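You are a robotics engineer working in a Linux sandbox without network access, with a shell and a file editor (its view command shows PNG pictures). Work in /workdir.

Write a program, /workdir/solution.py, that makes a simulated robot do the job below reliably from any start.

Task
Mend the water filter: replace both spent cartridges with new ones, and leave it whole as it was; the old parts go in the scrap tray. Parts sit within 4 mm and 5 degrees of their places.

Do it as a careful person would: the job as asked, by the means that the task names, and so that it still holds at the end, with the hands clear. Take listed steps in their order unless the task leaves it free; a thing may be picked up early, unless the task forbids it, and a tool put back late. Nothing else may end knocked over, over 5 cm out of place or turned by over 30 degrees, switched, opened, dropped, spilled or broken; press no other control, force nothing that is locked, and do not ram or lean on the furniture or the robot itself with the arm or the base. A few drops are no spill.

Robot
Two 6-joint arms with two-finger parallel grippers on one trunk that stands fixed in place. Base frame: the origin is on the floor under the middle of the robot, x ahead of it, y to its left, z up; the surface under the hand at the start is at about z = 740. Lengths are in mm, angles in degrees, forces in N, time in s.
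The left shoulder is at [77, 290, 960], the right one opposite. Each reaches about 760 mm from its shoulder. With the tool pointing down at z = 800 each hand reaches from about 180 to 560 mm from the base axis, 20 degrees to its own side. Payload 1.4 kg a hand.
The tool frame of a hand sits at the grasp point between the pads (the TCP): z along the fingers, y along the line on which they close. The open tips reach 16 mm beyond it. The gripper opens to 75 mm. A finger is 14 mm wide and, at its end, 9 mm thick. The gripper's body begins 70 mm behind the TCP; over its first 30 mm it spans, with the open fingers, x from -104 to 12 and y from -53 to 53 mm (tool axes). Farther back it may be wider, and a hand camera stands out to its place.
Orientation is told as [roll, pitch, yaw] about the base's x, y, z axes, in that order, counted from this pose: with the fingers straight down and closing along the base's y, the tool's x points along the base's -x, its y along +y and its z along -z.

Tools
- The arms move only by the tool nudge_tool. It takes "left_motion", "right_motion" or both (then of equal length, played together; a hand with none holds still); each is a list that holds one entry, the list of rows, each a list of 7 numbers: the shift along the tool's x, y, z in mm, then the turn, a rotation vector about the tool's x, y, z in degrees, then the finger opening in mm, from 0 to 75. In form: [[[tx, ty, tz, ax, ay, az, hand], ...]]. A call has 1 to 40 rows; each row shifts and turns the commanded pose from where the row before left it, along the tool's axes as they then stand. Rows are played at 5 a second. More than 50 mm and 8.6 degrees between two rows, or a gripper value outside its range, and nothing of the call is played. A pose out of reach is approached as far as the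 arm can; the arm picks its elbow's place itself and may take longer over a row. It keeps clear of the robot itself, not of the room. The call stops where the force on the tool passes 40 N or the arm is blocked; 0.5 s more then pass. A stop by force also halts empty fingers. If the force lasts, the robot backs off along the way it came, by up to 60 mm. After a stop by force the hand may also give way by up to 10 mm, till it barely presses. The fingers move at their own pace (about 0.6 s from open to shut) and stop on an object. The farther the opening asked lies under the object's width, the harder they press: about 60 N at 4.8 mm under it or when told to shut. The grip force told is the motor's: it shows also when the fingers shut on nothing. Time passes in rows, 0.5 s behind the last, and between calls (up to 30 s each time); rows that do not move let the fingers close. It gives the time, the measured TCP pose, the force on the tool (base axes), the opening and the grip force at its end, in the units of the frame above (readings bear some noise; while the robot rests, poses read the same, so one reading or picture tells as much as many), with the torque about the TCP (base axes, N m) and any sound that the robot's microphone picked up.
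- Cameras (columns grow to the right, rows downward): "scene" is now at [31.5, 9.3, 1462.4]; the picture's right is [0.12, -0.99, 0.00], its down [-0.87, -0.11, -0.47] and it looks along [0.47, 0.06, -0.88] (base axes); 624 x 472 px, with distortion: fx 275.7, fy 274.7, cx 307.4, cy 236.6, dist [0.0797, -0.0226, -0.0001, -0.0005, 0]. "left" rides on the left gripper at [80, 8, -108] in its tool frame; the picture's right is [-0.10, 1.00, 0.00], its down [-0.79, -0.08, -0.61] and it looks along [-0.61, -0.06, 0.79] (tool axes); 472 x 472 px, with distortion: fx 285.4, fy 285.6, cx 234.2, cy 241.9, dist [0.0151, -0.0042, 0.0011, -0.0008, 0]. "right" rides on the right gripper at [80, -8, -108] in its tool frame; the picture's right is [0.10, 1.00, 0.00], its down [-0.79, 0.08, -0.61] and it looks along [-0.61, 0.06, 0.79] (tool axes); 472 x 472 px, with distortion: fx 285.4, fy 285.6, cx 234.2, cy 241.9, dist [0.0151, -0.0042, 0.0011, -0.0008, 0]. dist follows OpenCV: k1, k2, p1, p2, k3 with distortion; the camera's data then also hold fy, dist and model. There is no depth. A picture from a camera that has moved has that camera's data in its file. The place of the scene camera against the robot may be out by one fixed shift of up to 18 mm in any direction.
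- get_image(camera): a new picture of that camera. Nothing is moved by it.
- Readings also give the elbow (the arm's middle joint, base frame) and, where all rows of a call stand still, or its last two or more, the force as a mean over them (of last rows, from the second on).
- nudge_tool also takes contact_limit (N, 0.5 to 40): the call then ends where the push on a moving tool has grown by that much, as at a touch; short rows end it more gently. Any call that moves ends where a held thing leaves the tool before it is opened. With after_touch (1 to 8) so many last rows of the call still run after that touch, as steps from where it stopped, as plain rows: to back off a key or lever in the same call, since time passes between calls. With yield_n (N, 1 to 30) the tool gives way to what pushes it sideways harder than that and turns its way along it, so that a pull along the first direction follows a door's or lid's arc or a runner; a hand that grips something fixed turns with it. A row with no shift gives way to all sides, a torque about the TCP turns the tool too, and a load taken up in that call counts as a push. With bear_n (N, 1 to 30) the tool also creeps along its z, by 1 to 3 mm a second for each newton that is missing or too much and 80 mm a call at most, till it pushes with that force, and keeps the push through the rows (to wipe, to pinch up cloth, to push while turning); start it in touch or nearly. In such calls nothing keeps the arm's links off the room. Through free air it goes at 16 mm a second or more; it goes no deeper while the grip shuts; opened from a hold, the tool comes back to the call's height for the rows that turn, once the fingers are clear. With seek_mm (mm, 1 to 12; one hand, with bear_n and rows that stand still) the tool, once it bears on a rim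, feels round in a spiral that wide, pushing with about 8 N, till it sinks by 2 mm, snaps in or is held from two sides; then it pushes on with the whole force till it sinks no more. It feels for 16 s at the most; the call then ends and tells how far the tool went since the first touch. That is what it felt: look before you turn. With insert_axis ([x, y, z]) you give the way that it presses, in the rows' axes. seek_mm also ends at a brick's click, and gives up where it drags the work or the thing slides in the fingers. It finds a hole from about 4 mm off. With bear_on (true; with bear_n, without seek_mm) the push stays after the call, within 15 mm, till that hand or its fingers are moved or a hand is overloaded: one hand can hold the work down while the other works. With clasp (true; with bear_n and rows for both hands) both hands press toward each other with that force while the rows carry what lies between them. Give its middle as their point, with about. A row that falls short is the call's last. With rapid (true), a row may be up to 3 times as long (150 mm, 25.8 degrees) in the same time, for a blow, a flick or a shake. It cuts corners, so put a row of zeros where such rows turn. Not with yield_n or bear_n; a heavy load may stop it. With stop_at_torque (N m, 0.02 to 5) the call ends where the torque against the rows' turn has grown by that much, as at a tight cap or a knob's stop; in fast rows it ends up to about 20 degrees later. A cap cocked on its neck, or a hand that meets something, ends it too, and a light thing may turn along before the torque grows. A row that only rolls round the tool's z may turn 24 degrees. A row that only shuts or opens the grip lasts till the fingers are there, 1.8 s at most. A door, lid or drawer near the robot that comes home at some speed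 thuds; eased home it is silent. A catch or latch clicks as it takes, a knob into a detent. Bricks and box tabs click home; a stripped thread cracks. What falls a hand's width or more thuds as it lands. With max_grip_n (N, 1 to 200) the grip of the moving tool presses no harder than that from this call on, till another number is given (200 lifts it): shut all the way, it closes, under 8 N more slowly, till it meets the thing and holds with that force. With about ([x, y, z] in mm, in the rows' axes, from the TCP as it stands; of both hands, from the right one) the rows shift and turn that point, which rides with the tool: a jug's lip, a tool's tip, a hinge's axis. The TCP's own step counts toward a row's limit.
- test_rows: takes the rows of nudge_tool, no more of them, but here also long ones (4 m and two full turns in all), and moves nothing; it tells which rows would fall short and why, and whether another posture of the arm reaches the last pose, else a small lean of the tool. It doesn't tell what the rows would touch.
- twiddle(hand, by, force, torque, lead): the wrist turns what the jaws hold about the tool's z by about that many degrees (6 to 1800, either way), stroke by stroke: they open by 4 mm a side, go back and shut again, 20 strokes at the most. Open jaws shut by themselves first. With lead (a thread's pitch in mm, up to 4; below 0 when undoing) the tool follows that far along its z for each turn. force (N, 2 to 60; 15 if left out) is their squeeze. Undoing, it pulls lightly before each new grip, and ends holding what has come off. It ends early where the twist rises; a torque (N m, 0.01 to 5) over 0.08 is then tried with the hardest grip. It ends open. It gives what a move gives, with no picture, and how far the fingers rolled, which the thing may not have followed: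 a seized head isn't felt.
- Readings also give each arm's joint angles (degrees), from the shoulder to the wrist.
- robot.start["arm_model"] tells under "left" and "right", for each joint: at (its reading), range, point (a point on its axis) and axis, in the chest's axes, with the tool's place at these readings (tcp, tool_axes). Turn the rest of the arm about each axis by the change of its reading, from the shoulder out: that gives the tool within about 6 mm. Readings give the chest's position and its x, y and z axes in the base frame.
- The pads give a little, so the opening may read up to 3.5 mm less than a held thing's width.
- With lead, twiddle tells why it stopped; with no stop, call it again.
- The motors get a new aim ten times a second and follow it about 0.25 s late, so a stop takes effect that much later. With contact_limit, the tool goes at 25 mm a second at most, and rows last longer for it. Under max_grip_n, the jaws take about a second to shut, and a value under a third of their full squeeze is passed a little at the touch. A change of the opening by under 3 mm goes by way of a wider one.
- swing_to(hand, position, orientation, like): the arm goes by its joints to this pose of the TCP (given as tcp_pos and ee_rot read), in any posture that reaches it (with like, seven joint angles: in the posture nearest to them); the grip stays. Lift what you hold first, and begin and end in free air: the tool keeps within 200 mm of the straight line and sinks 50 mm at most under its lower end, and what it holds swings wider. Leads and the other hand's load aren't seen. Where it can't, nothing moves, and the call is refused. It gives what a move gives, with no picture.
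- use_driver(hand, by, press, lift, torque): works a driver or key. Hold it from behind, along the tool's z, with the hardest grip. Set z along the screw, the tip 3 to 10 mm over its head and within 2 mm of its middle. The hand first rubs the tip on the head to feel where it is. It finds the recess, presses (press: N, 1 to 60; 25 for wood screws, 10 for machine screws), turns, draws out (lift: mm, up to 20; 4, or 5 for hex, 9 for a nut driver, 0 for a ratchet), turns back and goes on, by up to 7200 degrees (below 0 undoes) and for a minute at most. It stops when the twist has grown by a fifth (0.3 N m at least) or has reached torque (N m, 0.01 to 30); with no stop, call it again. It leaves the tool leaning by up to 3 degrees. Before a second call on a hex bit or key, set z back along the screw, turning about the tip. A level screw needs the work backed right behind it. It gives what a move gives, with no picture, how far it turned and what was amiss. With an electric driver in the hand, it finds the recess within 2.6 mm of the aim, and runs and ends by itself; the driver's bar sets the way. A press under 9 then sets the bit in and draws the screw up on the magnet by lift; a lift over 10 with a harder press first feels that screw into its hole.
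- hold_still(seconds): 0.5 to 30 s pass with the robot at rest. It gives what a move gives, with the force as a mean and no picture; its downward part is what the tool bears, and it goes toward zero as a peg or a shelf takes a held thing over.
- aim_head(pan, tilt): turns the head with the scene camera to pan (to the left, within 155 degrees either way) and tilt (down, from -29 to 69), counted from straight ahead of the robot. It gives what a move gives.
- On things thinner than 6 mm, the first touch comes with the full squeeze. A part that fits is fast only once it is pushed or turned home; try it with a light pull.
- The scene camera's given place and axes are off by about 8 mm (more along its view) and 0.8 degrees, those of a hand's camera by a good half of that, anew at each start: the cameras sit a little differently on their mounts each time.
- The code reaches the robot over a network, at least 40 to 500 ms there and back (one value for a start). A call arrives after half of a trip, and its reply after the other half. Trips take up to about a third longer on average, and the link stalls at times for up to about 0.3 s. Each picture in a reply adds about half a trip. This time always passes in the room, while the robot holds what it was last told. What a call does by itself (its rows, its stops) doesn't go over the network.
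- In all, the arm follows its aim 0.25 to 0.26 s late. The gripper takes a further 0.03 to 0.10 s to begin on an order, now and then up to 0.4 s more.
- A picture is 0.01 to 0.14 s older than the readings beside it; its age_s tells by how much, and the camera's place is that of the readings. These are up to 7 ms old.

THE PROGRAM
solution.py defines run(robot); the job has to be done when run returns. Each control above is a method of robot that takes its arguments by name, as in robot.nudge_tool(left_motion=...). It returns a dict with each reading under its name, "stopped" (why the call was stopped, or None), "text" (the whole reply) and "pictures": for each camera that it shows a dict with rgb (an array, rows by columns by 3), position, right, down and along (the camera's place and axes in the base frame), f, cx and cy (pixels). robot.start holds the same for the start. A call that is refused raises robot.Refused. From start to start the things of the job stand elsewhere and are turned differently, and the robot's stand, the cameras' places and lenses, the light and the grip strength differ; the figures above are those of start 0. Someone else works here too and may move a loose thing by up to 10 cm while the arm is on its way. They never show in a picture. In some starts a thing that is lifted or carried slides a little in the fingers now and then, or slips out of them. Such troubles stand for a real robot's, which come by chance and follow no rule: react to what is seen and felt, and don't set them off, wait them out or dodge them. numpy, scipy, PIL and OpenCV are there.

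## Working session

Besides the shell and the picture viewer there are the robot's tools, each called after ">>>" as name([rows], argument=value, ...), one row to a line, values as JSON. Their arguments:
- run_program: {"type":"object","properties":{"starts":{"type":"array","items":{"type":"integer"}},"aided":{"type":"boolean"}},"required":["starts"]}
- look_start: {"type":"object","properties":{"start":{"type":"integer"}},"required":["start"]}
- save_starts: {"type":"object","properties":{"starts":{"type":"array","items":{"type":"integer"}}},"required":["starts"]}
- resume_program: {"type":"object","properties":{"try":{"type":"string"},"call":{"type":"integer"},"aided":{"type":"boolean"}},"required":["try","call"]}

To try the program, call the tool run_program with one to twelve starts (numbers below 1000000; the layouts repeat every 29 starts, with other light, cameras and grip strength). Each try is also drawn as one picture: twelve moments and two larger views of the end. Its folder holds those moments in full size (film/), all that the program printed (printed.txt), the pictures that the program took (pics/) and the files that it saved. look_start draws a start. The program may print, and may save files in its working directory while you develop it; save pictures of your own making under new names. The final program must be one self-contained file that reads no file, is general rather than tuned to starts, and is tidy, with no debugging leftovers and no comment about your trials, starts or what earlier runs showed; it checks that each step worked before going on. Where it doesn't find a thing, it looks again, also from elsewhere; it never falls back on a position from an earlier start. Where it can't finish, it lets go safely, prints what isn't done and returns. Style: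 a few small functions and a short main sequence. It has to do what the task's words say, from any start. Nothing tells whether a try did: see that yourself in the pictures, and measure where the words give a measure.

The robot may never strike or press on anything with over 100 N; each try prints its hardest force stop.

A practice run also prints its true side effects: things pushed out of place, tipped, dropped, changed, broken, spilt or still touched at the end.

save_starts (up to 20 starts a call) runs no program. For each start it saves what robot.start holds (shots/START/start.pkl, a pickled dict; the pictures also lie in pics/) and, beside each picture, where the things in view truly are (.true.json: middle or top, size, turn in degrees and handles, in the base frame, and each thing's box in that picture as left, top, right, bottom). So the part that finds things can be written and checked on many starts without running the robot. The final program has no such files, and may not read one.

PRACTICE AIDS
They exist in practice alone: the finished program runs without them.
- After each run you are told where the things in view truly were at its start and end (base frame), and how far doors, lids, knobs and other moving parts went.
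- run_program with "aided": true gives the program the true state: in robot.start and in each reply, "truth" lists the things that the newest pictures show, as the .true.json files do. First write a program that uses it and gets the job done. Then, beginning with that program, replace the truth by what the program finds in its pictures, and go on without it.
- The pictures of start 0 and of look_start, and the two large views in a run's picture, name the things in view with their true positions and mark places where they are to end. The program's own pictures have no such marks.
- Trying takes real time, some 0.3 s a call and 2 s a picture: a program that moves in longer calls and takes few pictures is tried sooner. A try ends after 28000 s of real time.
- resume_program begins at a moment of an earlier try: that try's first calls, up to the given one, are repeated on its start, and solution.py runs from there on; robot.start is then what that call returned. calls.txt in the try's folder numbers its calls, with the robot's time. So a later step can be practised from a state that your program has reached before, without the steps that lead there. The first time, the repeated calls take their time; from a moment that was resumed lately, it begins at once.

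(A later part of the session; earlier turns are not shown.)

```bash
cd /workdir; cat src/p8.py
```

```text
# ---------------------------------------------------------------- handling
# A grip is a tool pose counted from the thing; passing is the cost of handing it on from there.
# A goal is a pose of the thing counted from its support; it comes down onto it from the height rise.

Grip = namedtuple("Grip", "cost pose width passing")
Goal = namedtuple("Goal", "cost support pose rise")
SPINS = np.array([turn(z=angle) for angle in range(0, 360, 15)])
ASIDES = (0, -8, 8, -17, 17)
STANDING = shift(z=100.5)
THICKNESS = 43
MAKESHIFT = 8
FAR = 340
RISE, HOOD_RISE = 55, 126


def hood_grips():
    """By the ends or by the flanks of the handle; the odd tilts serve a hood that has fallen over."""
    tilts = [(tilt, abs(tilt - 25) / 30) for tilt in range(10, 61, 10)]
    tilts += [(tilt, MAKESHIFT) for tilt in (-50, -40, 75, 90)]
    return [Grip(cost + extra, tool_at((0, 0, 135), heading, tilt) @ shift(z=-7), width, np.inf)
            for heading, width, cost in ((90, 59, 0), (-90, 59, 0), (0, 13, 0.5), (180, 13, 0.5))
            for tilt, extra in tilts]


def cartridge_grips():
    """Just under the cap, or round the middle, which suits one that lies."""
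    high = [Grip(abs(tilt - 35) / 30, tool_at((0, 0, -14), 0, tilt) @ shift(x=2), THICKNESS, 12)
            for tilt in (15, 25, 35, 45, 55, 70)]
    low = [Grip(1.5, tool_at((0, 0, -50), 0, sign * tilt) @ shift(2, 0, -4), THICKNESS, 6)
           for tilt in (50, 65, 80, 95, 110, 125) for sign in (1, -1)]
    return high + low


def grips(name):
    """The ways to hold a thing, and the turns about its axis that leave it the same."""
    return (hood_grips(), SPINS[:1]) if name == "hood" else (cartridge_grips(), SPINS)


def opening_for(width):
    return min(width + 19, 75)


def second_grips(name, held, costs):
    """The (cost, grip, spin) with which another hand can take hold of a thing that sits at this pose in a hand."""
    holds, spins = grips(name)
    ours = [solid for pose in backed(np.eye(4), 0, 35) for solid in hand_bulk(pose, opening_for(THICKNESS))]
    options = [(cost + crowding(gap(ours, hand_bulk(held @ spin @ grip.pose, opening_for(THICKNESS)))), grip, spin)
               for grip, cost in zip(holds, costs) if cost < np.inf for spin in spins]
    return [option for option in options if option[0] < np.inf]


def offers(side):
    """Tool poses in which a hand may hold a thing out to the other one."""
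    points = list(itertools.product((340, 420), (-80, 0, 80), (990, 1050)))
    ways = itertools.product(points, range(-90, 1, 30), range(10, 91, 20), range(-120, 121, 30))
    return np.array([tool_at(point, heading * SIDES[side], tilt) @ turn(z=roll)
                     for point, heading, tilt, roll in ways])


def shoves(place):
    """Ways to slide or turn a lying hood: the places that it passes, and the (point, turn) of the pushing fingers."""
    middle = shift(*apply(place, (0, 0, 62))[:2], TABLE) @ turn(z=bearing(place[:3, 2]))
    for side, sense, size in itertools.product(range(0, 360, 90), (-1, 0, 1), (25, 50, 75)):
        face = middle @ turn(z=side)
        pivot = face @ shift(y=-100 * sense)
        steps = [turn(z=sense * step) if sense else shift(x=-1.5 * step) for step in np.linspace(0, size, 6)]
        motions = pivot @ np.array(steps) @ inv(pivot)
        pushes = [face @ shift(100, 45 * sense, 58), *(motions @ face @ shift(72, 45 * sense, 58))]
        pushes = [shift(z=RISE) @ pushes[0], *pushes, shift(z=RISE) @ pushes[-1]]
        yield motions @ place, [(push[:3, 3], to_six(inv(face) @ push)[5] - sense * size / 2) for push in pushes]


def delivery(room, grip, width, goals):
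    """The cost of the best goal for a thing held with this grip, and its index."""
    places = {support: room.map.place(support) for support in {goal.support for goal in goals}}
    paths = backed([places[goal.support] @ goal.pose @ grip for goal in goals], 0, 70, 0)
    paths[:, 2, 2, 3] += goals[0].rise
    return room.best([goal.cost for goal in goals], paths, opening_for(width) - 6)


class Job:
    """Finds things, picks them up and puts them down. One thing is handled at a time."""

    def __init__(self, robot):
        self.robot, self.map = robot, Map(robot.start)
        self.sight = Sight(robot, self.map)
        self.arms = {side: Arm(robot, self.map, side) for side in SIDES}
        self.troubles, self.grip, self.origin, self.eyes = 0, None, None, []

    def whim(self, *shape):
        """Costs by chance, so that a step is tried in another way after each trouble."""
        return CHANCE.random(shape) * 0.6 * self.troubles

    def room(self, side, without=None):
        """The room of an arm while the other one rests."""
        return Room(self.map, side, without, [REST[OTHER[side]]])

    def face(self, side, point, aside=0, others=None, distance=0):
        """Aim a hand's camera at a point, with the other arm at these poses or at rest; gives whether it could."""
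        heading = bearing(point - shoulder(side)) + aside
        views = list(itertools.product((0, 12, 25, 40, 55), (170, 220, 280, 340), (-40, -20, 0, 20, 40)))
        poses = [tool_at(point, heading + swing, tilt) @ shift(0.4 * (back - 170), 0, -back)
                 for tilt, back, swing in views]
        costs = np.abs(np.array(views) - (40 if others else 25, distance, 0)) @ (1 / 30, 1 / 100, 1 / 20)
        costs += 2 * self.whim(len(views))
        index = Room(self.map, side, None, others or [REST[OTHER[side]]]).best(costs, backed(poses, 0, -30), 75)[1]
        if index is not None:
            if not others:
                self.arms[OTHER[side]].rest()
            self.arms[side].travel(poses[index])
        return index is not None

    def nearest_free(self, point):
        """The hand to look at a point with: an empty one, if there is one."""
        return min(SIDES, key=lambda side: (bool(self.map.load(side)), norm(point - shoulder(side))))

    def outlooks(self, names):
        """Bring a camera to one viewpoint after the other, and name it."""
        known = [name for name in names if name in self.map.carrier]
        points = [apply(self.map.place(name), kind_of(name).looks[0][0].mean(0)) for name in known]
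        for point, distance in itertools.product(points, (0, FAR)):
            if self.face(self.nearest_free(point), point, distance=distance):
                yield self.nearest_free(point)
        for arm in self.arms.values():
            arm.rest()
        yield "scene"
        table = box((330, 530), (220, 20, -200, -430, -660), [TABLE + 40])
        points += sorted(table, key=lambda spot: norm(spot - points[0]) if points else -spot[1])
        aside, distance = ((0, FAR), (35, 0), (-35, FAR))[self.troubles % 3]
        for point in points:
            if self.face(self.nearest_free(point), point, aside, distance=distance):
                yield self.nearest_free(point)

    def find(self, *names):
        """Look around until the map is sure of these things."""
        def missing():
            return [name for name in names if name not in self.map.carrier or name in self.sight.doubted]

        outlooks = self.outlooks(missing())
        for stray in itertools.count(190, 30):
            if not missing():
                return
            camera = next(outlooks, None)
            if not camera:
                raise Trouble("not found: " + ", ".join(missing()))
            self.sight.look(camera, missing(), stray)

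    def watch(self, name):
        """Look with the cameras that are on the work; gives whether a thing was seen."""
        seen = {name} & {thing for camera in self.eyes for thing in self.sight.look(camera, [name])}
        self.sight.doubted -= seen
        return bool(seen)

    def home_in(self, arm, aim, stages, name):
        """Go through the poses aim(stage), looking after each one that a thing is where it was taken to be."""
        watched = "filter" if self.map.carrier.get(name) == "filter" else name
        for stage in stages:
            pose = aim(stage)
            arm.move(pose)
            arm.settle(pose, max(1.2, stage / 20))
            if not self.watch(watched) and watched and stage == stages[0]:
                self.sight.doubted.add(watched)
            miss = to_six(inv(pose) @ aim(stage))
            if watched in self.sight.doubted or norm(miss[:3]) > 10 + stage / 8 or norm(miss[3:]) > 10:
                raise Trouble(f"{watched} is not where it was")

    def grasp(self, arm, name, grip, spin):
        """Close a hand on a thing."""
        def aim(back):
            return self.map.place(name) @ spin @ grip.pose @ shift(z=-back)

        arm.jaws(opening_for(grip.width))
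        arm.travel(aim(80))
        self.eyes = [arm.side]
        self.home_in(arm, aim, (80, 35), name)
        arm.move(aim(0), 10)
        arm.settle(aim(0), 1.2)
        self.grip = grip
        arm.jaws(0)
        if abs(self.map.width[arm.side] - grip.width) > 4:
            arm.jaws(opening_for(grip.width))
            self.sight.doubted.add(name)
            raise Trouble(f"the hand did not get hold of {name}")
        self.map.take(name, arm.side, grip.pose)

    def onward(self, side, name, goals):
        """What it costs a hand to bring a thing to its goals, for each grip."""
        room = self.room(side, name)
        return np.array([grip.cost + delivery(room, grip.pose, grip.width, goals)[0] for grip in grips(name)[0]])

    def over_filter(self, name):
        return norm((self.map.place(name) - self.map.place("filter"))[:2, 3]) < 70

    def holds(self, side, name, rise, onward):
        """Each (cost, grip, spin) with which a hand may take a thing where it is, lift it and get it to its goals.

        A cartridge that lies against something is met off its middle, so that a finger rolls it clear.
        """
        (holds, spins), room = grips(name), self.room(side, name)
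        if name != "hood" and lean(self.map.place(name)) > 75:
            spins = np.vstack([spins @ shift(y=aside) for aside in ASIDES])
        for grip, rest in zip(holds, onward[side]):
            paths = backed(self.map.place(name) @ spins @ grip.pose, 0, 40, 80, 0)
            paths[:, 3, 2, 3] += rise
            costs = norm(spins[:, :3, 3], axis=1) / 3 + self.whim(len(spins))
            cost, index = room.best(costs, paths, opening_for(grip.width))
            if cost < np.inf and rest > grip.passing:
                takers = second_grips(name, inv(grip.pose), onward[OTHER[side]])
                rest = min([rest] + [grip.passing + taker[0] for taker in takers])
            cost += rest + self.whim()
            if cost < np.inf:
                yield cost, grip, spins[index]

    def pick(self, name, goals):
        """Take a thing with the hand and grip that suit both where it is and where it is to go."""
        self.find(name)
        rise = HOOD_RISE if name == "hood" and self.over_filter(name) else RISE
        onward = {side: self.onward(side, name, goals) for side in SIDES}
        options = [(*hold, side) for side in SIDES for hold in self.holds(side, name, rise, onward)]
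        if not options:
            if name == "hood" and lean(self.map.place(name)) > 60:
                self.shove_hood(onward)
            self.sight.doubted.add(name)
            raise Trouble(f"no hand can take {name}")
        _, grip, spin, side = min(options, key=lambda option: option[0])
        self.arms[OTHER[side]].rest()
        self.grasp(self.arms[side], name, grip, spin)
        self.origin = Goal(MAKESHIFT, None, self.map.place(name), rise)
        self.lift(self.arms[side], rise)

    def prospect(self, room, places, onward):
        """The cost of sliding the hood through these places: it is to end on the table, where it can be taken."""
        others = self.map.bulk(set(self.map.carrier) - {"hood"})
        gaps = np.array([gap([apply(place, solid) for solid in kind_of("hood").bulk], others) for place in places])
        middle = apply(places[-1], (0, 0, 70))
        if gaps.min() < min(gaps[0], 0) - 12 or self.sight.bareness(middle, 55) < 0.75:
            return np.inf
        taking = room.best(onward, backed([places[-1] @ grip.pose for grip in hood_grips()], 0, 40, 80), 75)[0]
        remote = abs(norm((middle - shoulder(room.side))[:2]) - 400) / 20
        return min(taking, 35) + remote + np.clip(15 - gaps, 0, None).mean() / 2 + self.whim()

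    def shove_hood(self, onward):
        """Push a hood that no hand can take as it lies to where one can, or at least out into the open."""
        middle = apply(self.map.place("hood"), (0, 0, 70))
        arm = self.arms[self.nearest_free(middle)]
        if self.face(arm.side, middle):
            self.sight.look(arm.side, ["hood"])
        room, heading, options = self.room(arm.side, "hood"), bearing(middle - shoulder(arm.side)), []
        for places, pushes in shoves(self.map.place("hood")):
            cost = self.prospect(room, places, onward[arm.side])
            for swing, tilt in itertools.product((-45, 0, 45), (8, 22, 34)):
                path = [tool_at(point, heading + swing, tilt) @ turn(z=-angle) @ shift(x=6) for point, angle in pushes]
                options.append((cost, places[-1], path))
        costs, ends, paths = map(np.array, zip(*options))
        index = room.best(costs, paths, 0)[1]
        if index is not None:
            arm.jaws(2)
            arm.travel(paths[index, 0])
            self.sight.doubted.add("hood")
            for pose in paths[index, 1:]:
                arm.move(pose, 8)
            self.map.set("hood", np.full(6, 6), ends[index])
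            arm.jaws(75)

    def lift(self, arm, rise):
        """Lift what a hand has just taken straight up; a cartridge in its socket needs a pull."""
        start = arm.pose()
        self.touch()
        for height in (25, rise):
            arm.move(shift(z=height) @ start, 8)
        if arm.pose()[2, 3] - start[2, 3] < rise - 20:
            raise Trouble(f"{arm.held()} does not come up")

    def meeting(self, giver, taker, name, goals):
        """The best pose for a giving hand, with the grip and spin for the taking one."""
        held = self.map.pose(name)
        pairs = second_grips(name, held, self.onward(taker, name, goals))
        poses = offers(giver)
        takes = np.array([held @ spin @ grip.pose for _, grip, spin in pairs]).reshape(-1, 4, 4)
        paths = backed(poses[:, None] @ takes, 0, 40, 80)
        room, own = self.room(giver), backed(poses, 0, 80)
        costs = np.array([pair[0] for pair in pairs]) + self.whim(*paths.shape[:2])
        ranks = room.strain(own).max(1) + (costs + self.room(taker).strain(paths).max(2)).min(1, initial=np.inf)
        best = np.inf, None
        for k in np.argsort(ranks)[:80]:
            if ranks[k] < best[0] - 0.5:
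                first = room.best(0, own[k:k + 1], 75, self.arms[giver].load())[0]
                beside = Room(self.map, taker, name, [poses[k]])
                cost, index = beside.best(costs[k] + first, paths[k], opening_for(THICKNESS))
                best = (cost, (poses[k], *pairs[index][1:])) if cost < best[0] else best
        if best[0] == np.inf:
            raise Trouble(f"{name} cannot be passed to the other hand")
        return best[1]

    def hand_over(self, name, goals):
        """Pass a cartridge to the other hand, in the air over the table."""
        giver = self.arms[self.map.carrier[name]]
        taker = self.arms[OTHER[giver.side]]
        pose, grip, spin = self.meeting(giver.side, taker.side, name, goals)
        taker.rest()
        giver.travel(pose)
        self.sight.look(giver.side)
        self.grasp(taker, name, grip, spin)
        giver.jaws(opening_for(THICKNESS))
        giver.move(giver.pose() @ shift(z=-80))

    def deliverer(self, name, goals):
        """Get a thing into a hand that reaches one of its goals; gives the arm and that goal."""
        if not goals:
            raise Trouble(f"there is no place for {name}")
        if self.map.carrier.get(name) not in SIDES:
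            self.pick(name, goals)
        for passes_left in (2, 1, 0):
            arm = self.arms[self.map.carrier[name]]
            self.sight.look(arm.side)
            index = delivery(self.room(arm.side), inv(self.map.pose(name)), self.grip.width, goals)[1]
            if index is not None:
                return arm, goals[index]
            if not passes_left or name == "hood":
                raise Trouble(f"{name} cannot be brought to its place")
            self.hand_over(name, goals)

    def bring(self, name, goals, stages):
        """Bring a thing down over its best goal, through these heights; gives the arm and its aim by height.

        Over the filter or the tray, the other hand's camera watches from the side.
        """
        arm, goal = self.deliverer(name, goals)

        def aim(height):
            return shift(z=height) @ self.map.place(goal.support) @ goal.pose @ inv(self.map.pose(name))

        self.arms[OTHER[arm.side]].rest()
        arm.travel(aim(goal.rise))
        self.eyes, point = [arm.side], apply(shift(z=-20) @ aim(0) @ self.map.pose(name), foot_of(name) + (0, 0, 70))
        if goal.support and self.face(OTHER[arm.side], point, 0, [aim(goal.rise), aim(0), aim(0) @ shift(z=-70)]):
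            self.eyes.append(OTHER[arm.side])
        self.home_in(arm, aim, (goal.rise, *stages), goal.support)
        return arm, aim

    def touch(self):
        """Allow for the filter or the tray being nudged by a thing in a hand."""
        held = self.map.bulk(self.map.load("left") + self.map.load("right"))
        for name in ("filter", "tray"):
            if held and gap(self.map.bulk([name]), held) < 15:
                self.map.loosen(name, NUDGED)

    def release(self, arm):
        """Open a hand, draw it back and look at what it let go of."""
        name = arm.held()
        self.touch()
        self.map.let_go(name)
        arm.jaws(opening_for(self.grip.width) - 6)
        arm.move(arm.pose() @ shift(z=-70))
        if not self.watch(name):
            self.sight.doubted.add(name)
        self.find(name)

    def set_down(self, name, goals):
        """Put a thing down at one of its goals, and let go once it bears there."""
        arm, aim = self.bring(name, goals, [15])
        if abs(arm.press(aim, -3, [3])) > 7:
            self.sight.bare[norm((GRID - self.map.place(name)[:3, 3])[:, :2], axis=1) < 40] = False
            raise Trouble(f"{name} does not come to rest where it should")
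        self.release(arm)

    def lose(self, name):
        """Take it that a thing which has slipped out of a hand is somewhere under it."""
        fall = np.vstack(self.map.bulk([name]))[:, 2].min() - TABLE - HOOD_SEAT[2, 3] * self.over_filter(name)
        self.map.set(name, np.full(6, 6), shift(z=-fall) @ self.map.place(name))
        self.sight.doubted.add(name)

    def recover(self):
        """After a trouble: note what has slipped away and get the hands clear."""
        self.touch()
        for arm in self.arms.values():
            arm.anchor()
            if arm.opening == 0:
                arm.jaws(0)
            if arm.held() and abs(self.map.width[arm.side] - self.grip.width) > 4:
                self.lose(arm.held())
            if not arm.held() and arm.opening == 0:
                arm.jaws(opening_for(self.grip.width))
            arm.back_off()
```

```bash
cd /workdir; cat src/p9.py
```

```text
# ----------------------------------------------------------------- the job

SEARCH = [(0, 0), (-3, 0), (3, 0), (0, -3), (0, 3), (-6, 0), (6, 0)]
HOOD_HOME = Goal(0, "filter", HOOD_SEAT, HOOD_RISE)
TRIES = 9
REGRIP = (2, 4)


def survey(job):
    """Find everything, and let each hand learn its errors by looking at the filter."""
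    checked = {side: job.sight.check_camera(side) for side in SIDES}
    for arm in job.arms.values():
        arm.rest()
    job.sight.look("scene", ["tray", "filter", "leaflet", "holder"] + FRESH)
    job.find("filter")
    for side, aside in itertools.product(SIDES, (-25, 25)):
        if job.face(side, apply(job.map.place("filter"), (0, 0, 60)), aside):
            checked[side] = checked[side] or job.sight.check_camera(side)
            job.sight.look(side, ["filter", "leaflet", "holder", "tray"] + FRESH)
    if not job.sight.tuned.issuperset(SIDES):
        raise Trouble("a hand's camera does not find the filter")
    job.arms["right"].rest()
    job.sight.look("right", ["tray"])
    job.find("tray", "leaflet", *FRESH)


def free_spots(job, name):
    """Goals on the bare table, well away from everything else."""
    others = job.map.bulk(set(job.map.carrier) - {name})
    radius, stance = (75, np.eye(4)) if name == "hood" else (25, STANDING)
    edge, spots = max(job.map.place(other)[1, 3] for other in ("filter", "holder") if other in job.map.carrier), []
    for point in GRID[np.all(GRID[:, :2] % 40 == 0, axis=1) & (GRID[:, 1] < edge)]:
        if job.sight.bareness(point, radius + 20) > 0.95:
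            room = gap([lathe((radius, 0), (radius, 140), count=12) + point], others)
            spots += [(100 / room + norm(point - job.map.place("filter")[:3, 3]) / 400, *point)] if room > 20 else []
    return [Goal(cost, None, shift(*point) @ spin @ stance, RISE)
            for cost, *point in sorted(spots)[:25] for spin in SPINS[::2]]


def hood_spots(job):
    """Free spots for the hood; those are best from which a hand can easily put it back."""
    onward = {side: job.onward(side, "hood", [HOOD_HOME]) for side in SIDES}
    rooms, holds = [job.room(side) for side in SIDES], np.array([grip.pose for grip in hood_grips()])

    def way_back(goal):
        paths = backed(goal.pose @ holds, 0, 90)
        return min((room.strain(paths).max(1) + onward[room.side]).min() for room in rooms)

    return [goal._replace(cost=goal.cost + np.clip(way_back(goal), 3, 15)) for goal in free_spots(job, "hood")]


def tray_spots(job, name):
    """Goals in the tray: a cartridge leans on its low edge so that it lies down in a free lane, or it stands."""
    others = [apply(inv(job.map.place("tray")), solid) for solid in job.map.bulk(set(job.map.carrier) - {name})]

    def room(pose):
        return gap([apply(pose, solid) for solid in kind_of(name).bulk], others)

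    goals = []
    for angle, back, lane in ((90, 35, 38), (-90, 35, 38), (0, 27, 50), (180, 27, 50)):
        for side, slant in itertools.product((-1, 0, 1), (50, 62, 75)):
            foot = turn(z=angle) @ shift(-back, side * lane, 4.5)
            pose, lying = (foot @ turn(y=tip) @ shift(-21.6, 0, 84) for tip in (slant, 90))
            squeeze = max(0, 2 - room(pose), -room(lying))
            cost = (75 - slant) / 40 + 2 * (side == 0) + 0.5 * (back < 30) + squeeze / 3
            goals += [Goal(cost, "tray", pose @ spin, RISE) for spin in SPINS[::12] if squeeze < 9]
    spots = [shift(x, y, 4.5) @ STANDING for x in (-37, 0, 37) for y in (-52, 0, 52)]
    return goals + [Goal(5 + max(0, 3 - room(spot)) / 2, "tray", spot @ spin, RISE)
                    for spot in spots if room(spot) > -11 for spin in SPINS[::2]]


def offset(job, name, seat):
    """How far a part is from a seat on the filter: aside and up in mm, and in degrees."""
    miss = inv(job.map.place("filter") @ seat) @ job.map.place(name)
    spun = abs((bearing(miss[:3, 0]) + 90) % 180 - 90) if name == "hood" else 0
    return norm(miss[:2, 3]), abs(miss[2, 3]), max(lean(miss), spun)


def mount(job, name, seats):
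    """Note that a part now sits on the filter, if the pictures bear that out."""
    seat = min(seats, key=lambda seat: offset(job, name, seat))
    if np.greater(offset(job, name, seat), (5, 4.5, 3)).any():
        raise Trouble(f"{name} does not sit right")
    job.map.set(name, np.zeros(6), job.map.place("filter") @ seat, "filter")


def put_back(job, name):
    """Set a held thing down on a free spot, or else where it was taken from."""
    job.set_down(name, free_spots(job, name) + [job.origin])


def park_hood(job):
    job.set_down("hood", hood_spots(job))
    if lean(job.map.place("hood")) > 8:
        raise Trouble("the hood does not stand upright")


def take_off_hood(job):
    job.find("hood")
    room = gap(job.map.bulk(["hood"]), job.map.bulk(set(job.map.carrier) - {"hood"}))
    if job.map.carrier["hood"] or room < 60:
        park_hood(job)


def scrap(job, name):
    def in_tray():
        x, y, z = apply(inv(job.map.place("tray")) @ job.map.place(name), (0, 0, -46))
        return not job.map.carrier[name] and abs(x) < 55 and abs(y) < 70 and z < 65

    job.find("tray", name)
    if not in_tray():
        job.set_down(name, tray_spots(job, name))
    if not in_tray():
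        raise Trouble(f"{name} is not in the tray")


def press_home(job, arm, aim):
    """Press a cartridge in; gives whether it clicked. One that sinks in with no click needs a new grip."""
    if arm.press(aim, 8, (5, 9, 13, 17, 21, 25)) < 7 and "snap" not in arm.heard:
        job.release(arm)
        raise Trouble("the cartridge did not click")
    return "snap" in arm.heard


def lower_home(job, arm, aim):
    """Lower the hood over the plinth; gives whether it went all the way down."""
    return arm.press(aim, -5, [4]) < 5


def seat(job, name, seats, goals, stages, lower):
    """Bring a part onto the filter; where it lands beside its seat, try a little aside."""
    arm, aim = job.bring(name, goals, stages)
    for along, across in SEARCH:
        aside = shift(*apply(turn(z=bearing(arm.pose()[:3, 2])), (along, across, 0)))
        arm.move(aside @ aim(stages[-1]))
        arm.settle(aside @ aim(stages[-1]), 0.8, apply(job.map.pose(name), foot_of(name)))
        if lower(job, arm, lambda height: aside @ aim(height)):
            job.release(arm)
            return mount(job, name, seats)
        job.touch()
        arm.move(aside @ aim(stages[-1] + 8))
        job.watch("filter")
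    raise Trouble(f"{name} does not go into its place")


def next_fresh(job):
    """The new cartridge to fit next: one that is on its way, else one that stands."""
    left = [name for name in FRESH if job.map.carrier[name] != "filter"]
    job.find("filter", *left)
    begun = [name for name in left if job.map.carrier[name] or job.over_filter(name)]
    return min(begun or left, key=lambda name: lean(job.map.place(name)) > 20)


def install(job):
    name = next_fresh(job)
    if job.troubles in REGRIP and job.map.carrier[name] in SIDES:
        put_back(job, name)
    empty = [socket for socket in SOCKETS if all(offset(job, part, socket)[0] > 10 for part in job.map.load("filter"))]
    goals = [Goal(rank, "filter", socket @ spin, RISE) for rank, socket in enumerate(empty) for spin in SPINS]
    seat(job, name, empty, goals, [35, 22], press_home)


def put_on_hood(job):
    """Put the hood back the way round that it was; the other way is a last resort.

    It is first stood on the table if it has fallen over, or after repeated troubles.
    """
    job.find("filter", "hood")
    if job.troubles in REGRIP or lean(job.map.place("hood")) > 25:
        park_hood(job)
    goals = [HOOD_HOME]
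    if job.troubles > min(REGRIP):
        goals.append(Goal(MAKESHIFT, "filter", HOOD_SEAT @ turn(z=180), HOOD_RISE))
    seat(job, "hood", [HOOD_SEAT], goals, [100, 50, 20], lower_home)


def persist(job, step, *names):
    """Do a step, and again after a trouble; gives the last trouble if it never worked."""
    for count in range(TRIES):
        job.troubles = count
        try:
            if count:
                job.recover()
            return step(job, *names)
        except (Trouble, job.robot.Refused, ValueError, cv2.error) as trouble:
            reason = str(trouble)
    return reason


def let_go(job):
    """Set down whatever is still in a hand, and take the hands clear."""
    job.recover()
    for arm in job.arms.values():
        if arm.held():
            put_back(job, arm.held())
    for arm in job.arms.values():
        arm.rest()


def check_tray(job):
    for name in SPENT:
        scrap(job, name)


def run(robot):
    steps = [("find the parts", survey),
             ("take off the hood", take_off_hood),
             ("scrap the first spent cartridge", scrap, SPENT[0]),
             ("scrap the second spent cartridge", scrap, SPENT[1]),
             ("fit the first new cartridge", install),
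             ("fit the second new cartridge", install),
             ("put the hood back", put_on_hood),
             ("check the tray", check_tray)]
    job = Job(robot)
    for done, (_, *step) in enumerate(steps):
        trouble = persist(job, *step)
        if trouble:
            print(f"Gave up: {trouble}. Not done: " + ", ".join(words for words, *_ in steps[done:]) + ".")
            break
    trouble = persist(job, let_go)
    if trouble:
        print(f"The hands are not clear: {trouble}.")
```

```bash
cd /workdir; cat src/p6.py src/p7.py; cat slid.py; cat sim.sh f3.sh
```

```text
# ---------------------------------------------------------------- planning

FURNITURE = [box((-500, 1200), (-1500, 1500), (0, TABLE)), box((-70, 168), (-445, 445), (0, 890)),
             box((-70, 70), (-55, 55), (0, 1500))]
UNSEEN = {"filter": box((150, 900), (-900, 900), (0, 920)), "leaflet": box((590, 900), (-900, 900), (0, 1500))}
OTHER = {"left": "right", "right": "left"}
DETOURS = [(25, 10, 0), (55, 15, 0), (55, 45, 0), (125, 0, 0), (125, 0, 35), (170, 30, 35), (25, 90, 0), (160, 130, 0)]
CHANCE = np.random.default_rng(0)


class Room:
    """What an arm has to keep clear of: furniture, things (without one), the other arm (at these poses)."""

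    def __init__(self, world, side, without=None, others=None):
        self.map, self.side = world, side
        solids = FURNITURE + [UNSEEN[name] for name in UNSEEN if name not in world.carrier]
        solids += world.bulk([name for name in world.carrier if name != without and world.carrier[name] != side])
        normals = np.vstack([ConvexHull(solid).equations[:, :3] for solid in solids if len(solid) <= 8])
        self.directions = np.vstack([DIRECTIONS, np.unique(-normals.round(3), axis=0)])
        for pose in others or [world.place(OTHER[side])]:
            solids += arm_bulk(OTHER[side], pose, world.width[OTHER[side]])
        self.bottoms = -extents(solids, -self.directions)

    def gap(self, pose, opening, load=()):
        """The room around the arm at this tool pose, and around the solids that it holds."""
        *solids, upper_arm = arm_bulk(self.side, pose, opening)
        reaches = extents(solids + [apply(pose, solid) for solid in load], self.directions)
        return min((self.bottoms[None] - reaches[:, None]).max(2).min(), gap([apply(pose, CAMERA)], [upper_arm]))

    def strain(self, poses):
        """The cost of tool poses for nearing the joints' limits and for a twisted wrist; infinite beyond reach."""
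        q = angles(self.side, inv(self.map.foot(self.side)) @ poses) - self.map.numbers(self.side + " joints")
        slack = np.minimum(q - LOWEST, HIGHEST - q)
        limits = (6 / (np.abs(slack) + 4) + np.clip(15 - slack, 0, 15) ** 2 / 40).sum(-1)
        twist = (((q[..., 4:] - (90, 0)) / (70, 140)) ** 2).sum(-1)
        return np.where(slack.min(-1) < 1.5, np.inf, limits + twist)

    def best(self, costs, paths, opening, load=()):
        """The cheapest of several paths of tool poses, as (cost, index); the cost is infinite if none will do."""
        costs, best = costs + self.strain(paths).max(1), (np.inf, None)
        for index in np.argsort(costs):
            room = 20.0
            for pose in paths[index]:
                if costs[index] + crowding(room) < best[0]:
                    room = min(room, self.gap(pose, opening, load))
            if costs[index] + crowding(room) < best[0]:
                best = costs[index] + crowding(room), index
        return best

    def route(self, goal, opening, load):
        """Joint readings that lead from where the arm is to a tool pose, with as much room as can be had."""
        ends = [self.map.joints[self.side], self.map.reading(self.side, goal)]
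        poses = [self.map.tool(self.side, q) for q in ends]
        tight = [(pose[:3, 3], min(self.gap(pose, opening, load), 35)) for pose in poses]

        def free(start, end, share):
            steps = joint_steps(start, end, 2.0)
            for q in steps[::-4] + steps[-3::-4] + steps[-2::-2]:
                pose = self.map.tool(self.side, q)
                need = min([35] + [room + 0.25 * max(norm(pose[:3, 3] - point) - 15, 0) for point, room in tight])
                if self.gap(pose, opening, load) < min(need * share, need - 2):
                    return False
            return True

        for share in (0.75, 0.5, 0.3):
            branches = [[ends[0]]], [[ends[1]]]
            for via in self.detours(*ends):
                paths = [next((path + [via] for path in known if free(path[-1], via, share)), None)
                         for known in branches]
                if all(paths):
                    stops = paths[0] + paths[1][-2::-1]
                    return [q for leg in zip(stops, stops[1:]) for q in joint_steps(*leg, 4.5)] or ends[1:]
                for path, known in zip(paths, branches):
                    known += [path] if path else []
        raise Trouble(f"the {self.side} arm finds no free way")

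    def detours(self, start, end):
        """Postures to go by: the start itself, then ones over the straight way, then ones beside it.

        Those come first that keep a load low and over the table; with the fingers raised, the arm reaches higher.
        """
        yield start
        way = [self.map.tool(self.side, q) for q in np.linspace(start, end, 11)]
        level = max(way[0][2, 3], way[-1][2, 3])
        poses = [shift(-back, 0, level + up - pose[2, 3]) @ pose @ turn(y=-raised)
                 for up, back, raised in DETOURS for pose in (way[5], way[0], way[-1])]
        poses += [shift(*CHANCE.uniform((-0.8, -0.7, 0), (0.3, 0.7, 1)) * size)
                  @ way[np.clip(CHANCE.integers(-5, 15), 0, 10)] for size in range(60, 260, 4)]
        for pose in poses:
            yield np.clip(self.map.reading(self.side, pose), LOWEST + 2, HIGHEST - 2)


def crowding(room):
    """The cost of having only so much room."""
    return np.inf if room < 2 else max(12 / room - 0.6, 0)


def joint_steps(start, end, step):
    """Postures from start to end, without the start; the wrist may turn faster than the arm."""
    count = int(np.ceil(np.max(np.abs(end - start) / (1, 1, 1, 1.5, 1.5, 1.8)) / step))
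    return [start + (end - start) * k / count for k in range(1, count + 1)]


# -------------------------------------------------------------------- arms

FRICTION = np.array([0.25, 1.0, 0.8, 0.8, 0.55, 0.55])
FINE = np.array([0.08, 0.1, 0.12, 0.2, 0.2, 0.3])
STIFFNESS = np.radians([80, 80, 80, 10, 10, 10])
REST = {side: tool_at((250, 420 * sign, 1040), 30 * sign, 10) for side, sign in SIDES.items()}


class Arm:
    """Moves a tool to true poses. Each joint's command leads its aim by what friction and load hold back."""

    def __init__(self, robot, world, side):
        self.robot, self.map, self.side = robot, world, side
        self.command, self.opening, self.heard = read_tool(robot.start, side), 75.0, ""
        self.lead = np.array([-FRICTION, FRICTION])

    def pose(self):
        return self.map.place(self.side)

    def held(self):
        return next(iter(self.map.load(self.side)), None)

    def send(self, aims):
        """Command these joint angles one after the other."""
        poses = [self.command]
        for q in aims:
            poses += between(poses[-1], chain(self.side, q)[0], 48, 8.4)
        for k in range(0, len(poses) - 1, 40):
            part = poses[k:k + 41]
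            rows = [[*to_six(inv(start) @ end).tolist(), self.opening] for start, end in zip(part, part[1:])]
            reply = self.robot.nudge_tool(**{self.side + "_motion": [rows]})
            self.map.note(reply)
            self.command, self.heard = part[-1], self.heard + reply.get("heard", "")
            if reply["stopped"] or "out of reach" in reply["text"]:
                self.command = read_tool(reply, self.side)
                raise Trouble(f"the {self.side} arm was stopped")

    def anchor(self):
        """Aim the arm at where it stands; after a stop, the robot's own aim is not known."""
        reply = self.robot.hold_still(seconds=0.5)
        position, rotation, joints = (reply[self.side + key] for key in ("_tcp_pos", "_ee_rot", "_joint angles"))
        self.command = read_tool(reply, self.side)
        with suppress(self.robot.Refused):
            reply = self.robot.swing_to(hand=self.side, position=position, orientation=rotation, like=joints)
        self.map.note(reply)

    def bearing_up(self, q, force):
        """The command that has the tool bear this many N upward at these joint angles."""
        return q + levers(self.side, q, (0, 0, 0))[:, 2] * force / STIFFNESS

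    def follow(self, goals, fine=1.0):
        """Pass through these joint readings and come to rest at the last; gives which way each joint went."""
        q, ways, aims = self.map.joints[self.side], np.zeros(6), []
        weight = kind_of(self.held()).weight if self.held() else 0
        for goal in goals:
            going = np.abs(goal - q) > FINE * fine
            ways, q = np.where(going, np.sign(goal - q), ways), np.where(going, goal, q)
            rest = self.bearing_up(goal, weight) + self.lead.mean(0)
            aims.append(rest + ways * np.ptp(self.lead, axis=0) / 2)
        self.send(aims + aims[-1:] * 2 + [rest])
        return ways

    def move(self, pose, step=20.0):
        """Go to a pose in a straight line."""
        self.follow([self.map.reading(self.side, point) for point in between(self.pose(), pose, step)])

    def settle(self, pose, within=1.5, point=(0, 0, 0)):
        """Correct until a point of the tool is that near to where the pose has it."""
        goal = self.map.reading(self.side, pose)
        for _ in range(7):
            miss = (apply(self.pose(), point) - apply(pose, point)) * (1, 1, 0.5)
            if max(norm(miss), norm(to_six(inv(pose) @ self.pose())[3:])) < within:
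                return
            ways = self.follow([goal], within)
            short = np.clip(goal - self.map.joints[self.side], -0.6, 0.6)
            self.lead += short * np.where(ways == [[-1], [1]], 0.6, 0.3) * np.abs(ways)
            self.lead = np.clip(self.lead, FRICTION * [[-3.5], [-1.5]], FRICTION * [[1.5], [3.5]])

    def load(self):
        """The solids of what the hand holds, in the tool's frame."""
        return [apply(self.map.pose(name), solid) for name in self.map.load(self.side) for solid in kind_of(name).bulk]

    def travel(self, pose):
        """Go to a pose around whatever is in the way."""
        self.follow(Room(self.map, self.side).route(pose, self.map.width[self.side], self.load()))

    def rest(self):
        if norm(self.pose()[:3, 3] - REST[self.side][:3, 3]) > 40:
            self.travel(REST[self.side])

    def back_off(self):
        """Get out from between things: upward with a load, else backward."""
        room, pose = Room(self.map, self.side), self.pose()
        ways = [] if self.held() else [pose @ shift(z=-back) for back in (30, 60, 90)]
        ways += [shift(z=up) @ pose for up in range(20, 170, 20)]
        ways = [pose] + [way for way in ways if room.strain(way) < np.inf]
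        way = max(ways, key=lambda way: min(room.gap(way, self.map.width[self.side], self.load()), 15))
        if way is not pose:
            self.move(way)

    def push(self, force, pose):
        """Press down with this many N where a held thing stands, keeping the tool turned as in this pose."""
        foot = apply(self.map.pose(self.held()), foot_of(self.held()))
        q = self.map.reading(self.side, shift(*apply(self.pose(), foot) - apply(pose, foot)) @ pose)
        with suppress(Trouble):
            self.send([self.bearing_up(q, -force) + self.lead.mean(0)] * 4)

    def press(self, aim, height, forces):
        """Lower a held thing to aim(height) and press ever harder, till it clicks or plainly stands on a rim.

        Gives how far it has stayed over aim(0).
        """
        self.heard = ""
        self.move(aim(height), 4)
        for force in forces:
            self.push(force, aim(0))
            if "snap" in self.heard or force > 5 and self.pose()[2, 3] - aim(0)[2, 3] > 11:
                break
        self.push(0, aim(0))
        return self.pose()[2, 3] - aim(0)[2, 3]

    def jaws(self, opening):
        self.opening = float(opening)
        self.send([angles(self.side, self.command)] * 4)


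import re,glob,sys
for f in sorted(sum([glob.glob('runs/%s*/trace.txt'%a) for a in sys.argv[1:]],[])):
    cur=None
    def flush(end):
        global cur
        if cur and (end=='FELL' or cur['z'] and max(cur['z'])-min(cur['z']+[cur['z0']])>3.5): print(f[5:-10],cur['n'],cur['g'],'%.0f:'%cur['z0'],' '.join('%.0f'%z for z in cur['z'][:8]),end)
        cur=None
    for l in open(f):
        m=re.search(r'grasp \w+ (\w+).* grip \((-?\d+),(-?\d+),(-?\d+) (t\d+ h-?\d+)',l)
        if m: flush('');cur={'n':m[1],'g':m[5],'z0':float(m[4]),'z':[]}
        m=re.search(r'=look .*in hand \[\s*(\S+)\s+(\S+)\s+(\S+?)\s*\]',l)
        if m and cur: cur['z'].append(float(m[3]))
        if 'left the tool' in l: flush('FELL')
        if ' release ' in l: flush('')
export OMP_NUM_THREADS=1; python3 sim.py 8 22 23 26 9 13 0 1 2 3 4 5 6 7 10 > /tmp/a 2>&1 & python3 sim.py 11 12 14 15 16 17 18 19 20 21 24 25 27 28 > /tmp/b 2>&1; wait; cat /tmp/a /tmp/b | sed -E 's/ eye t[0-9]+ h-?[0-9]+/ E/g; s/ h-?[0-9]+//g; s/ l[0-9]+\|/|/g; s/\([-0-9,]+\)//g; s/rows //; s/looks [0-9]+ //; s/ -> t/>/g; s/ t/ /g' | cut -c1-250
export OMP_NUM_THREADS=1; (python3 fuzz3.py r $1 $2 > /tmp/a 2>&1 & python3 fuzz3.py r $2 $3 > /tmp/b 2>&1; wait); cat /tmp/a /tmp/b | sed -E 's/^0 [0-9]+s //; s/rows [0-9]+ looks [0-9]+ //; s/ +/ /g; s/\.//g; s/ eye t[0-9]+ h-?[0-9]+//g; s/ho:[rl]w[0-9]+ t[0-9]+ h-?[0-9]+ ->\([-0-9,]+\) t[0-9]+ h-?[0-9]+ l0\|/P/g; s/tray \[[^]]*\] //; s/\[\[[^]]*\] h-?[0-9]+\]/s/g; s/seed //; s/ at .*:/:/; s/ //g' | tr '\n' ' '
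```

```bash
cd /workdir; cat src/p1.py src/p2.py
```

```text
"""Replace the two spent cartridges of the water filter and put its hood back.

The cameras fit outline models of the parts (pictures, sight). One Kalman filter turns
these fits into the places of the parts and into a calibration of the two arms (map).
Grips, viewpoints and ways are chosen from the map (planning, handling). Each step of
the job is checked, and tried again in another way after a trouble; see run at the end.

Lengths are in mm, angles in degrees, forces in N; poses are 4 x 4 matrices.
"""
import itertools
from collections import namedtuple
from contextlib import suppress

import cv2
import numpy as np
from numpy.linalg import inv, norm
from scipy.linalg import block_diag
from scipy.spatial import ConvexHull
from scipy.spatial.transform import Rotation

TABLE = 740.0
UP = np.array([0.0, 0.0, 1.0])
SIDES = {"left": 1, "right": -1}
DIRECTIONS = np.array([(np.cos(rise) * np.cos(angle), np.cos(rise) * np.sin(angle), np.sin(rise))
                       for rise in np.radians(np.arange(-90, 91, 10))
                       for angle in np.linspace(0, 2 * np.pi, 1 + int(59 * np.cos(rise)), endpoint=False)])


class Trouble(Exception):
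    """A step did not work."""


# ---------------------------------------------------------------- geometry

def turn(x=0.0, y=0.0, z=0.0):
    """The pose that turns by this rotation vector."""
    pose = np.eye(4)
    pose[:3, :3] = cv2.Rodrigues(np.radians([x, y, z]))[0]
    return pose


def shift(x=0.0, y=0.0, z=0.0):
    pose = np.eye(4)
    pose[:3, 3] = x, y, z
    return pose


def from_six(six):
    return shift(*six[:3]) @ turn(*six[3:])


def to_six(pose):
    """The shift and the rotation vector of a pose."""
    return np.r_[pose[:3, 3], np.degrees(cv2.Rodrigues(pose[:3, :3].copy())[0].ravel())]


def apply(pose, points):
    return np.asarray(points) @ pose[:3, :3].T + pose[:3, 3]


def backed(poses, *distances):
    """For each tool pose, those that lie these distances behind it."""
    return np.asarray(poses)[..., None, :, :] @ np.array([shift(z=-distance) for distance in distances])


def bearing(vector):
    return np.degrees(np.arctan2(vector[1], vector[0]))


def lean(pose):
    """The angle between a pose's z axis and the vertical."""
    return np.degrees(np.arccos(np.clip(pose[2, 2], -1, 1)))


def between(start, end, step=35.0, angle=6.0):
    """Poses along the straight way from start to end, without the start."""
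    way, spin = end[:3, 3] - start[:3, 3], to_six(inv(start) @ end)[3:]
    count = int(max(1, np.ceil(norm(way) / step), np.ceil(norm(spin) / angle)))
    return [shift(*way * k / count) @ start @ turn(*spin * k / count) for k in range(1, count + 1)]


# -------------------------------------------------------------- kinematics

DOWN = np.diag([-1.0, 1.0, -1.0, 1.0])
WRIST = np.array([-44.0, 0.0, -166.3])
LOWEST = np.array([-148.0, -75.0, 24.0, -88.0, 2.0, -118.0])
HIGHEST = np.array([173.0, 118.0, 150.0, 88.0, 178.0, 118.0])


def tool_at(point, heading, tilt):
    """A tool pose with level jaws whose fingers are tilted from straight down toward the heading."""
    return shift(*point) @ turn(z=heading) @ turn(y=-tilt) @ DOWN


def shoulder(side):
    return np.array([60.0, 300.0 * SIDES[side], 960.0])


def chain(side, q):
    """The tool's pose at these joint angles, and a point on and the axis of each joint."""
    sign = SIDES[side]
    links = [shoulder(side), (20, 0, 0), (0, 0, 264), (245, 0, 60), (0, 0, -74), (0, 0, 0)]
    axes = np.array([(0, 0, -sign), (0, 1, 0), (0, 1, 0), (0, 1, 0), (sign, 0, 0), (0, 0, sign)], float)
    pose, points = np.eye(4), []
    for k, angle in enumerate(q - np.array([0, 0, 90, 90, 90, 0])):
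        pose = pose @ shift(*links[k]) @ turn(*axes[k] * angle)
        points.append(pose[:3, 3])
        axes[k] = pose[:3, :3] @ axes[k]
    return pose @ DOWN @ shift(*-WRIST), np.array(points), axes


def angles(side, poses):
    """The joint angles for one or many tool poses; beyond reach the elbow comes out straight."""
    sign, axes = SIDES[side], np.moveaxis((poses @ DOWN)[..., :3, :3], (-2, -1), (0, 1))
    x, y, z = np.moveaxis(poses[..., :3, :] @ np.r_[WRIST, 1] - shoulder(side), -1, 0)
    swing = np.arctan2(y, x)
    ahead = np.cos(swing) * axes[0] + np.sin(swing) * axes[1]
    across = np.cos(swing) * axes[1] - np.sin(swing) * axes[0]
    pitch = np.arctan2(ahead[2], axes[2, 2])
    out, up = np.hypot(x, y) - 20 + 74 * np.sin(pitch), z + 74 * np.cos(pitch)
    upper, fore = 264.0, np.hypot(245, 60)
    bend = np.arccos(np.clip((out ** 2 + up ** 2 - upper ** 2 - fore ** 2) / (2 * upper * fore), -1, 1))
    lift = np.arctan2(out, up) - np.arctan2(fore * np.sin(bend), upper + fore * np.cos(bend))
    elbow = bend + np.arctan2(60, 245)
    aside, roll = np.arcsin(np.clip(-across[2], -1, 1)), np.arctan2(across[0], across[1])
    joints = [-sign * swing, lift, elbow, pitch - lift - elbow + np.pi, np.pi / 2 + sign * aside, sign * roll]
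    return np.degrees(np.stack(joints, -1))


def levers(side, q, point):
    """The torque on each joint, in N m, for each N along x, y and z at a point of the tool."""
    pose, points, axes = chain(side, q)
    return np.cross(axes, apply(pose, point) - points) / 1000


def read_tool(reply, side):
    roll, pitch, yaw = reply[side + "_ee_rot"]
    return shift(*reply[side + "_tcp_pos"]) @ turn(z=yaw) @ turn(y=pitch) @ turn(x=roll) @ DOWN


# ------------------------------------------------------------------ shapes
# A solid is the convex hull of its corners. The looks of a thing are solids with a colour,
# its bulk is what the arms keep clear of, and its stances are the ways it may rest on the
# table: (pose, turns about the vertical, spread).

Kind = namedtuple("Kind", "looks bulk stances weight", defaults=[0])


def lathe(*rings, x=0.0, count=40):
    """An upright round solid from rings (radius, height)."""
    around = (np.arange(count) + 0.5) * 2 * np.pi / count
    return np.vstack([np.c_[x + r * np.cos(around), r * np.sin(around), np.full(count, z)] for r, z in rings])


def slab(length, width, bottom, top, radius, taper=0.0):
    """A block with rounded upright edges."""
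    corners = lathe((radius - taper, bottom), (radius, top), count=16)
    corners[:, :2] += np.sign(corners[:, :2]) * (length / 2 - radius, width / 2 - radius)
    return corners


def box(xs, ys, zs):
    return np.array(list(itertools.product(xs, ys, zs)), float)


def rod(start, end, radius):
    ball = lathe((0.5, -0.87), (1, 0), (0.5, 0.87), count=8) * radius
    return np.vstack([ball + start, ball + end])


def jaws(parts, opening):
    """The solids of both fingers, from those of one."""
    return [(np.array(part) + (0, opening / 2, 0)) * (1, side, 1) for part in parts for side in (1, -1)]


def cartridge(colour):
    """A cartridge, counted from the middle of its cap."""
    looks = [(lathe((21.7, -8.1), (21.7, 5.9), (19.4, 8.4)), "blue"), (lathe((21.8, -84.7), (21.8, -8.1)), colour)]
    stances = [(shift(z=100.5), [0], (12, 12, 4, 0.7, 0.7, 0)),
               (shift(z=23) @ turn(y=90), range(0, 360, 20), (3, 12, 12, 12, 4, 0))]
    stances += [(shift(z=height) @ turn(y=angle), range(0, 360, 20), (12, 12, 12, 12, 12, 0))
                for height, angle in ((48, 70), (76, 45), (60, 90))]
    stances += [(shift(z=138), [0], (12, 12, 8, 6, 6, 0))]
    return Kind(looks, [lathe((22, -84), (22, 8.5), count=16), lathe((7, -100.5), (7, -84), count=8)], stances, 1.0)


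def leaflet():
    """The leaning card with the two blue circles of its drawing; the wall stands behind it."""
    card = shift(0, -94, 1) @ turn(x=61)
    circles = [(apply(card, lathe((19.5, 0), x=x) + (0, 67, 0)), "blue") for x in (48.5, 116.5)]
    sheet = apply(card, box((-210, 210), (0, 303), [0]))
    bulk = [np.vstack([sheet, box((-210, 210), [97], [0])]), box((-900, 900), (120, 200), (0, 700))]
    return Kind(circles + [(sheet, "white")], bulk, [(np.eye(4), range(-114, -60, 6), FLAT)])


FLAT = (15, 15, 0.3, 0.1, 0.1, 8)
NUDGED = (2, 2, 0, 0, 0, 1.5)
SOCKETS = [shift(37, 0, 130.5), shift(-37, 0, 130.5)]
HOOD_SEAT = shift(z=30)
KINDS = {
    "tray": Kind([(slab(141, 171, 0, 29, 13.5, taper=2.6), "red")],
                 [box((x * 64, x * 71), (-86, 86), (0, 30)) for x in (1, -1)]
                 + [box((-71, 71), (y * 79, y * 86), (0, 30)) for y in (1, -1)],
                 [(np.eye(4), range(0, 360, 12), FLAT)]),
    "filter": Kind([(lathe((20.6, 41.6), (20.6, 44.9), x=x), "blue") for x in (37, -37)]
                   + [(slab(125.2, 50.4, 30.4, 41.6, 0.3), "grey")],
                   [box((-82, 126), (-45, 45), (0, 30)), box((-63, 63), (-25, 25), (30, 45)),
                    box((93, 107), (-56, 28), (30, 177))],
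                   [(np.eye(4), range(-160, -15, 8), FLAT)]),
    "hood": Kind([(slab(59, 12, 121, 139, 2), "black"), (slab(134, 58.5, 0, 119.2, 3), "clear")],
                 [box((-30, 30), (-7, 7), (121, 139)), box((-68, 68), (-30, 30), (0, 121))],
                 [(np.eye(4), range(0, 360, 10), (15, 15, 1, 0.3, 0.3, 8)),
                  (shift(z=40), range(0, 360, 10), (15, 15, 15, 8, 8, 8))]
                 + [(shift(z=29.3) @ turn(x=x), range(0, 360, 12), (15, 6, 15, 6, 8, 6)) for x in (90, -90)], 2.0),
    "leaflet": leaflet(),
    "holder": Kind([(slab(151, 71, 0, 5, 2), "grey")],
                   [box((-75, 75), (-35, 35), (0, 5))] + [lathe((17, 5), (17, 22), x=x, count=12) for x in (37, -37)],
                   [(np.eye(4), range(0, 360, 12), FLAT)]),
    "spent": cartridge("brown"),
    "fresh": cartridge("white"),
}

FINGER_LOOKS = [[(8, 0, 13.8), (8, 2.2, 13.8), (0.8, 0, 15.6), (0.8, 1.2, 15.6), (-5.2, 0, 13.7),
                 (8, 7.2, -13.7), (8, 1, -13.7), (-21, 0.5, -2.2)],
                [(8, 9.1, -17.7), (8, 22.8, -50.7), (8, 12, -50.7), (8, 4, -17.7)]]
FINGER_WAIST = [(8, 0, -14), (8, 7.5, -14), (-33, 0, -14), (-33, 3, -14)]
FINGER_BULK = [[(8, 0, 14), (8, 2.5, 14), (1, 0, 16), (-5, 0, 14)] + FINGER_WAIST,
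               FINGER_WAIST + [(8, 23, -51), (8, 23, -70), (8, 2, -70), (-84, 2, -64)]]
CAMERA = box((58, 102), (-28, 28), (-130, -90))
HAND_BULK = [box((-104, 12), (-56, 56), (-100, -60)), box((-84, 0), (-42, 42), (-200, -100)),
             box((0, 70), (-15, 15), (-135, -105)), CAMERA]


def kind_of(name):
    return KINDS[name.split()[0]]


def foot_of(name):
    return np.array([0, 0, kind_of(name).bulk[-1][:, 2].min()])


def extents(solids, directions):
    """How far each solid reaches in each direction."""
    starts = np.cumsum([0] + [len(solid) for solid in solids[:-1]])
    return np.maximum.reduceat(np.float32(np.vstack(solids) @ directions.T), starts)


def gap(solids, others):
    """A lower bound on the distance between two sets of solids; below zero where they overlap."""
    return (-extents(others, -DIRECTIONS)[None] - extents(solids, DIRECTIONS)[:, None]).max(2).min()


def hand_bulk(pose, opening):
    return [apply(pose, solid) for solid in jaws(FINGER_BULK, opening) + HAND_BULK]


def arm_bulk(side, pose, opening):
    """The solids of an arm whose tool is at this pose: fingers, hand, wrist, forearm, upper arm."""
    _, (_, base, elbow, pitch, wrist, _), axes = chain(side, angles(side, pose))
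    knuckle = elbow + np.cross(pitch - elbow, axes[2]) / 4
    motor = wrist + axes[4] * SIDES[side] * 70
    links = [rod(wrist, motor, 40), rod(pitch, wrist, 52), rod(knuckle, pitch, 46), rod(base, elbow, 55)]
    return hand_bulk(pose, opening) + links
```

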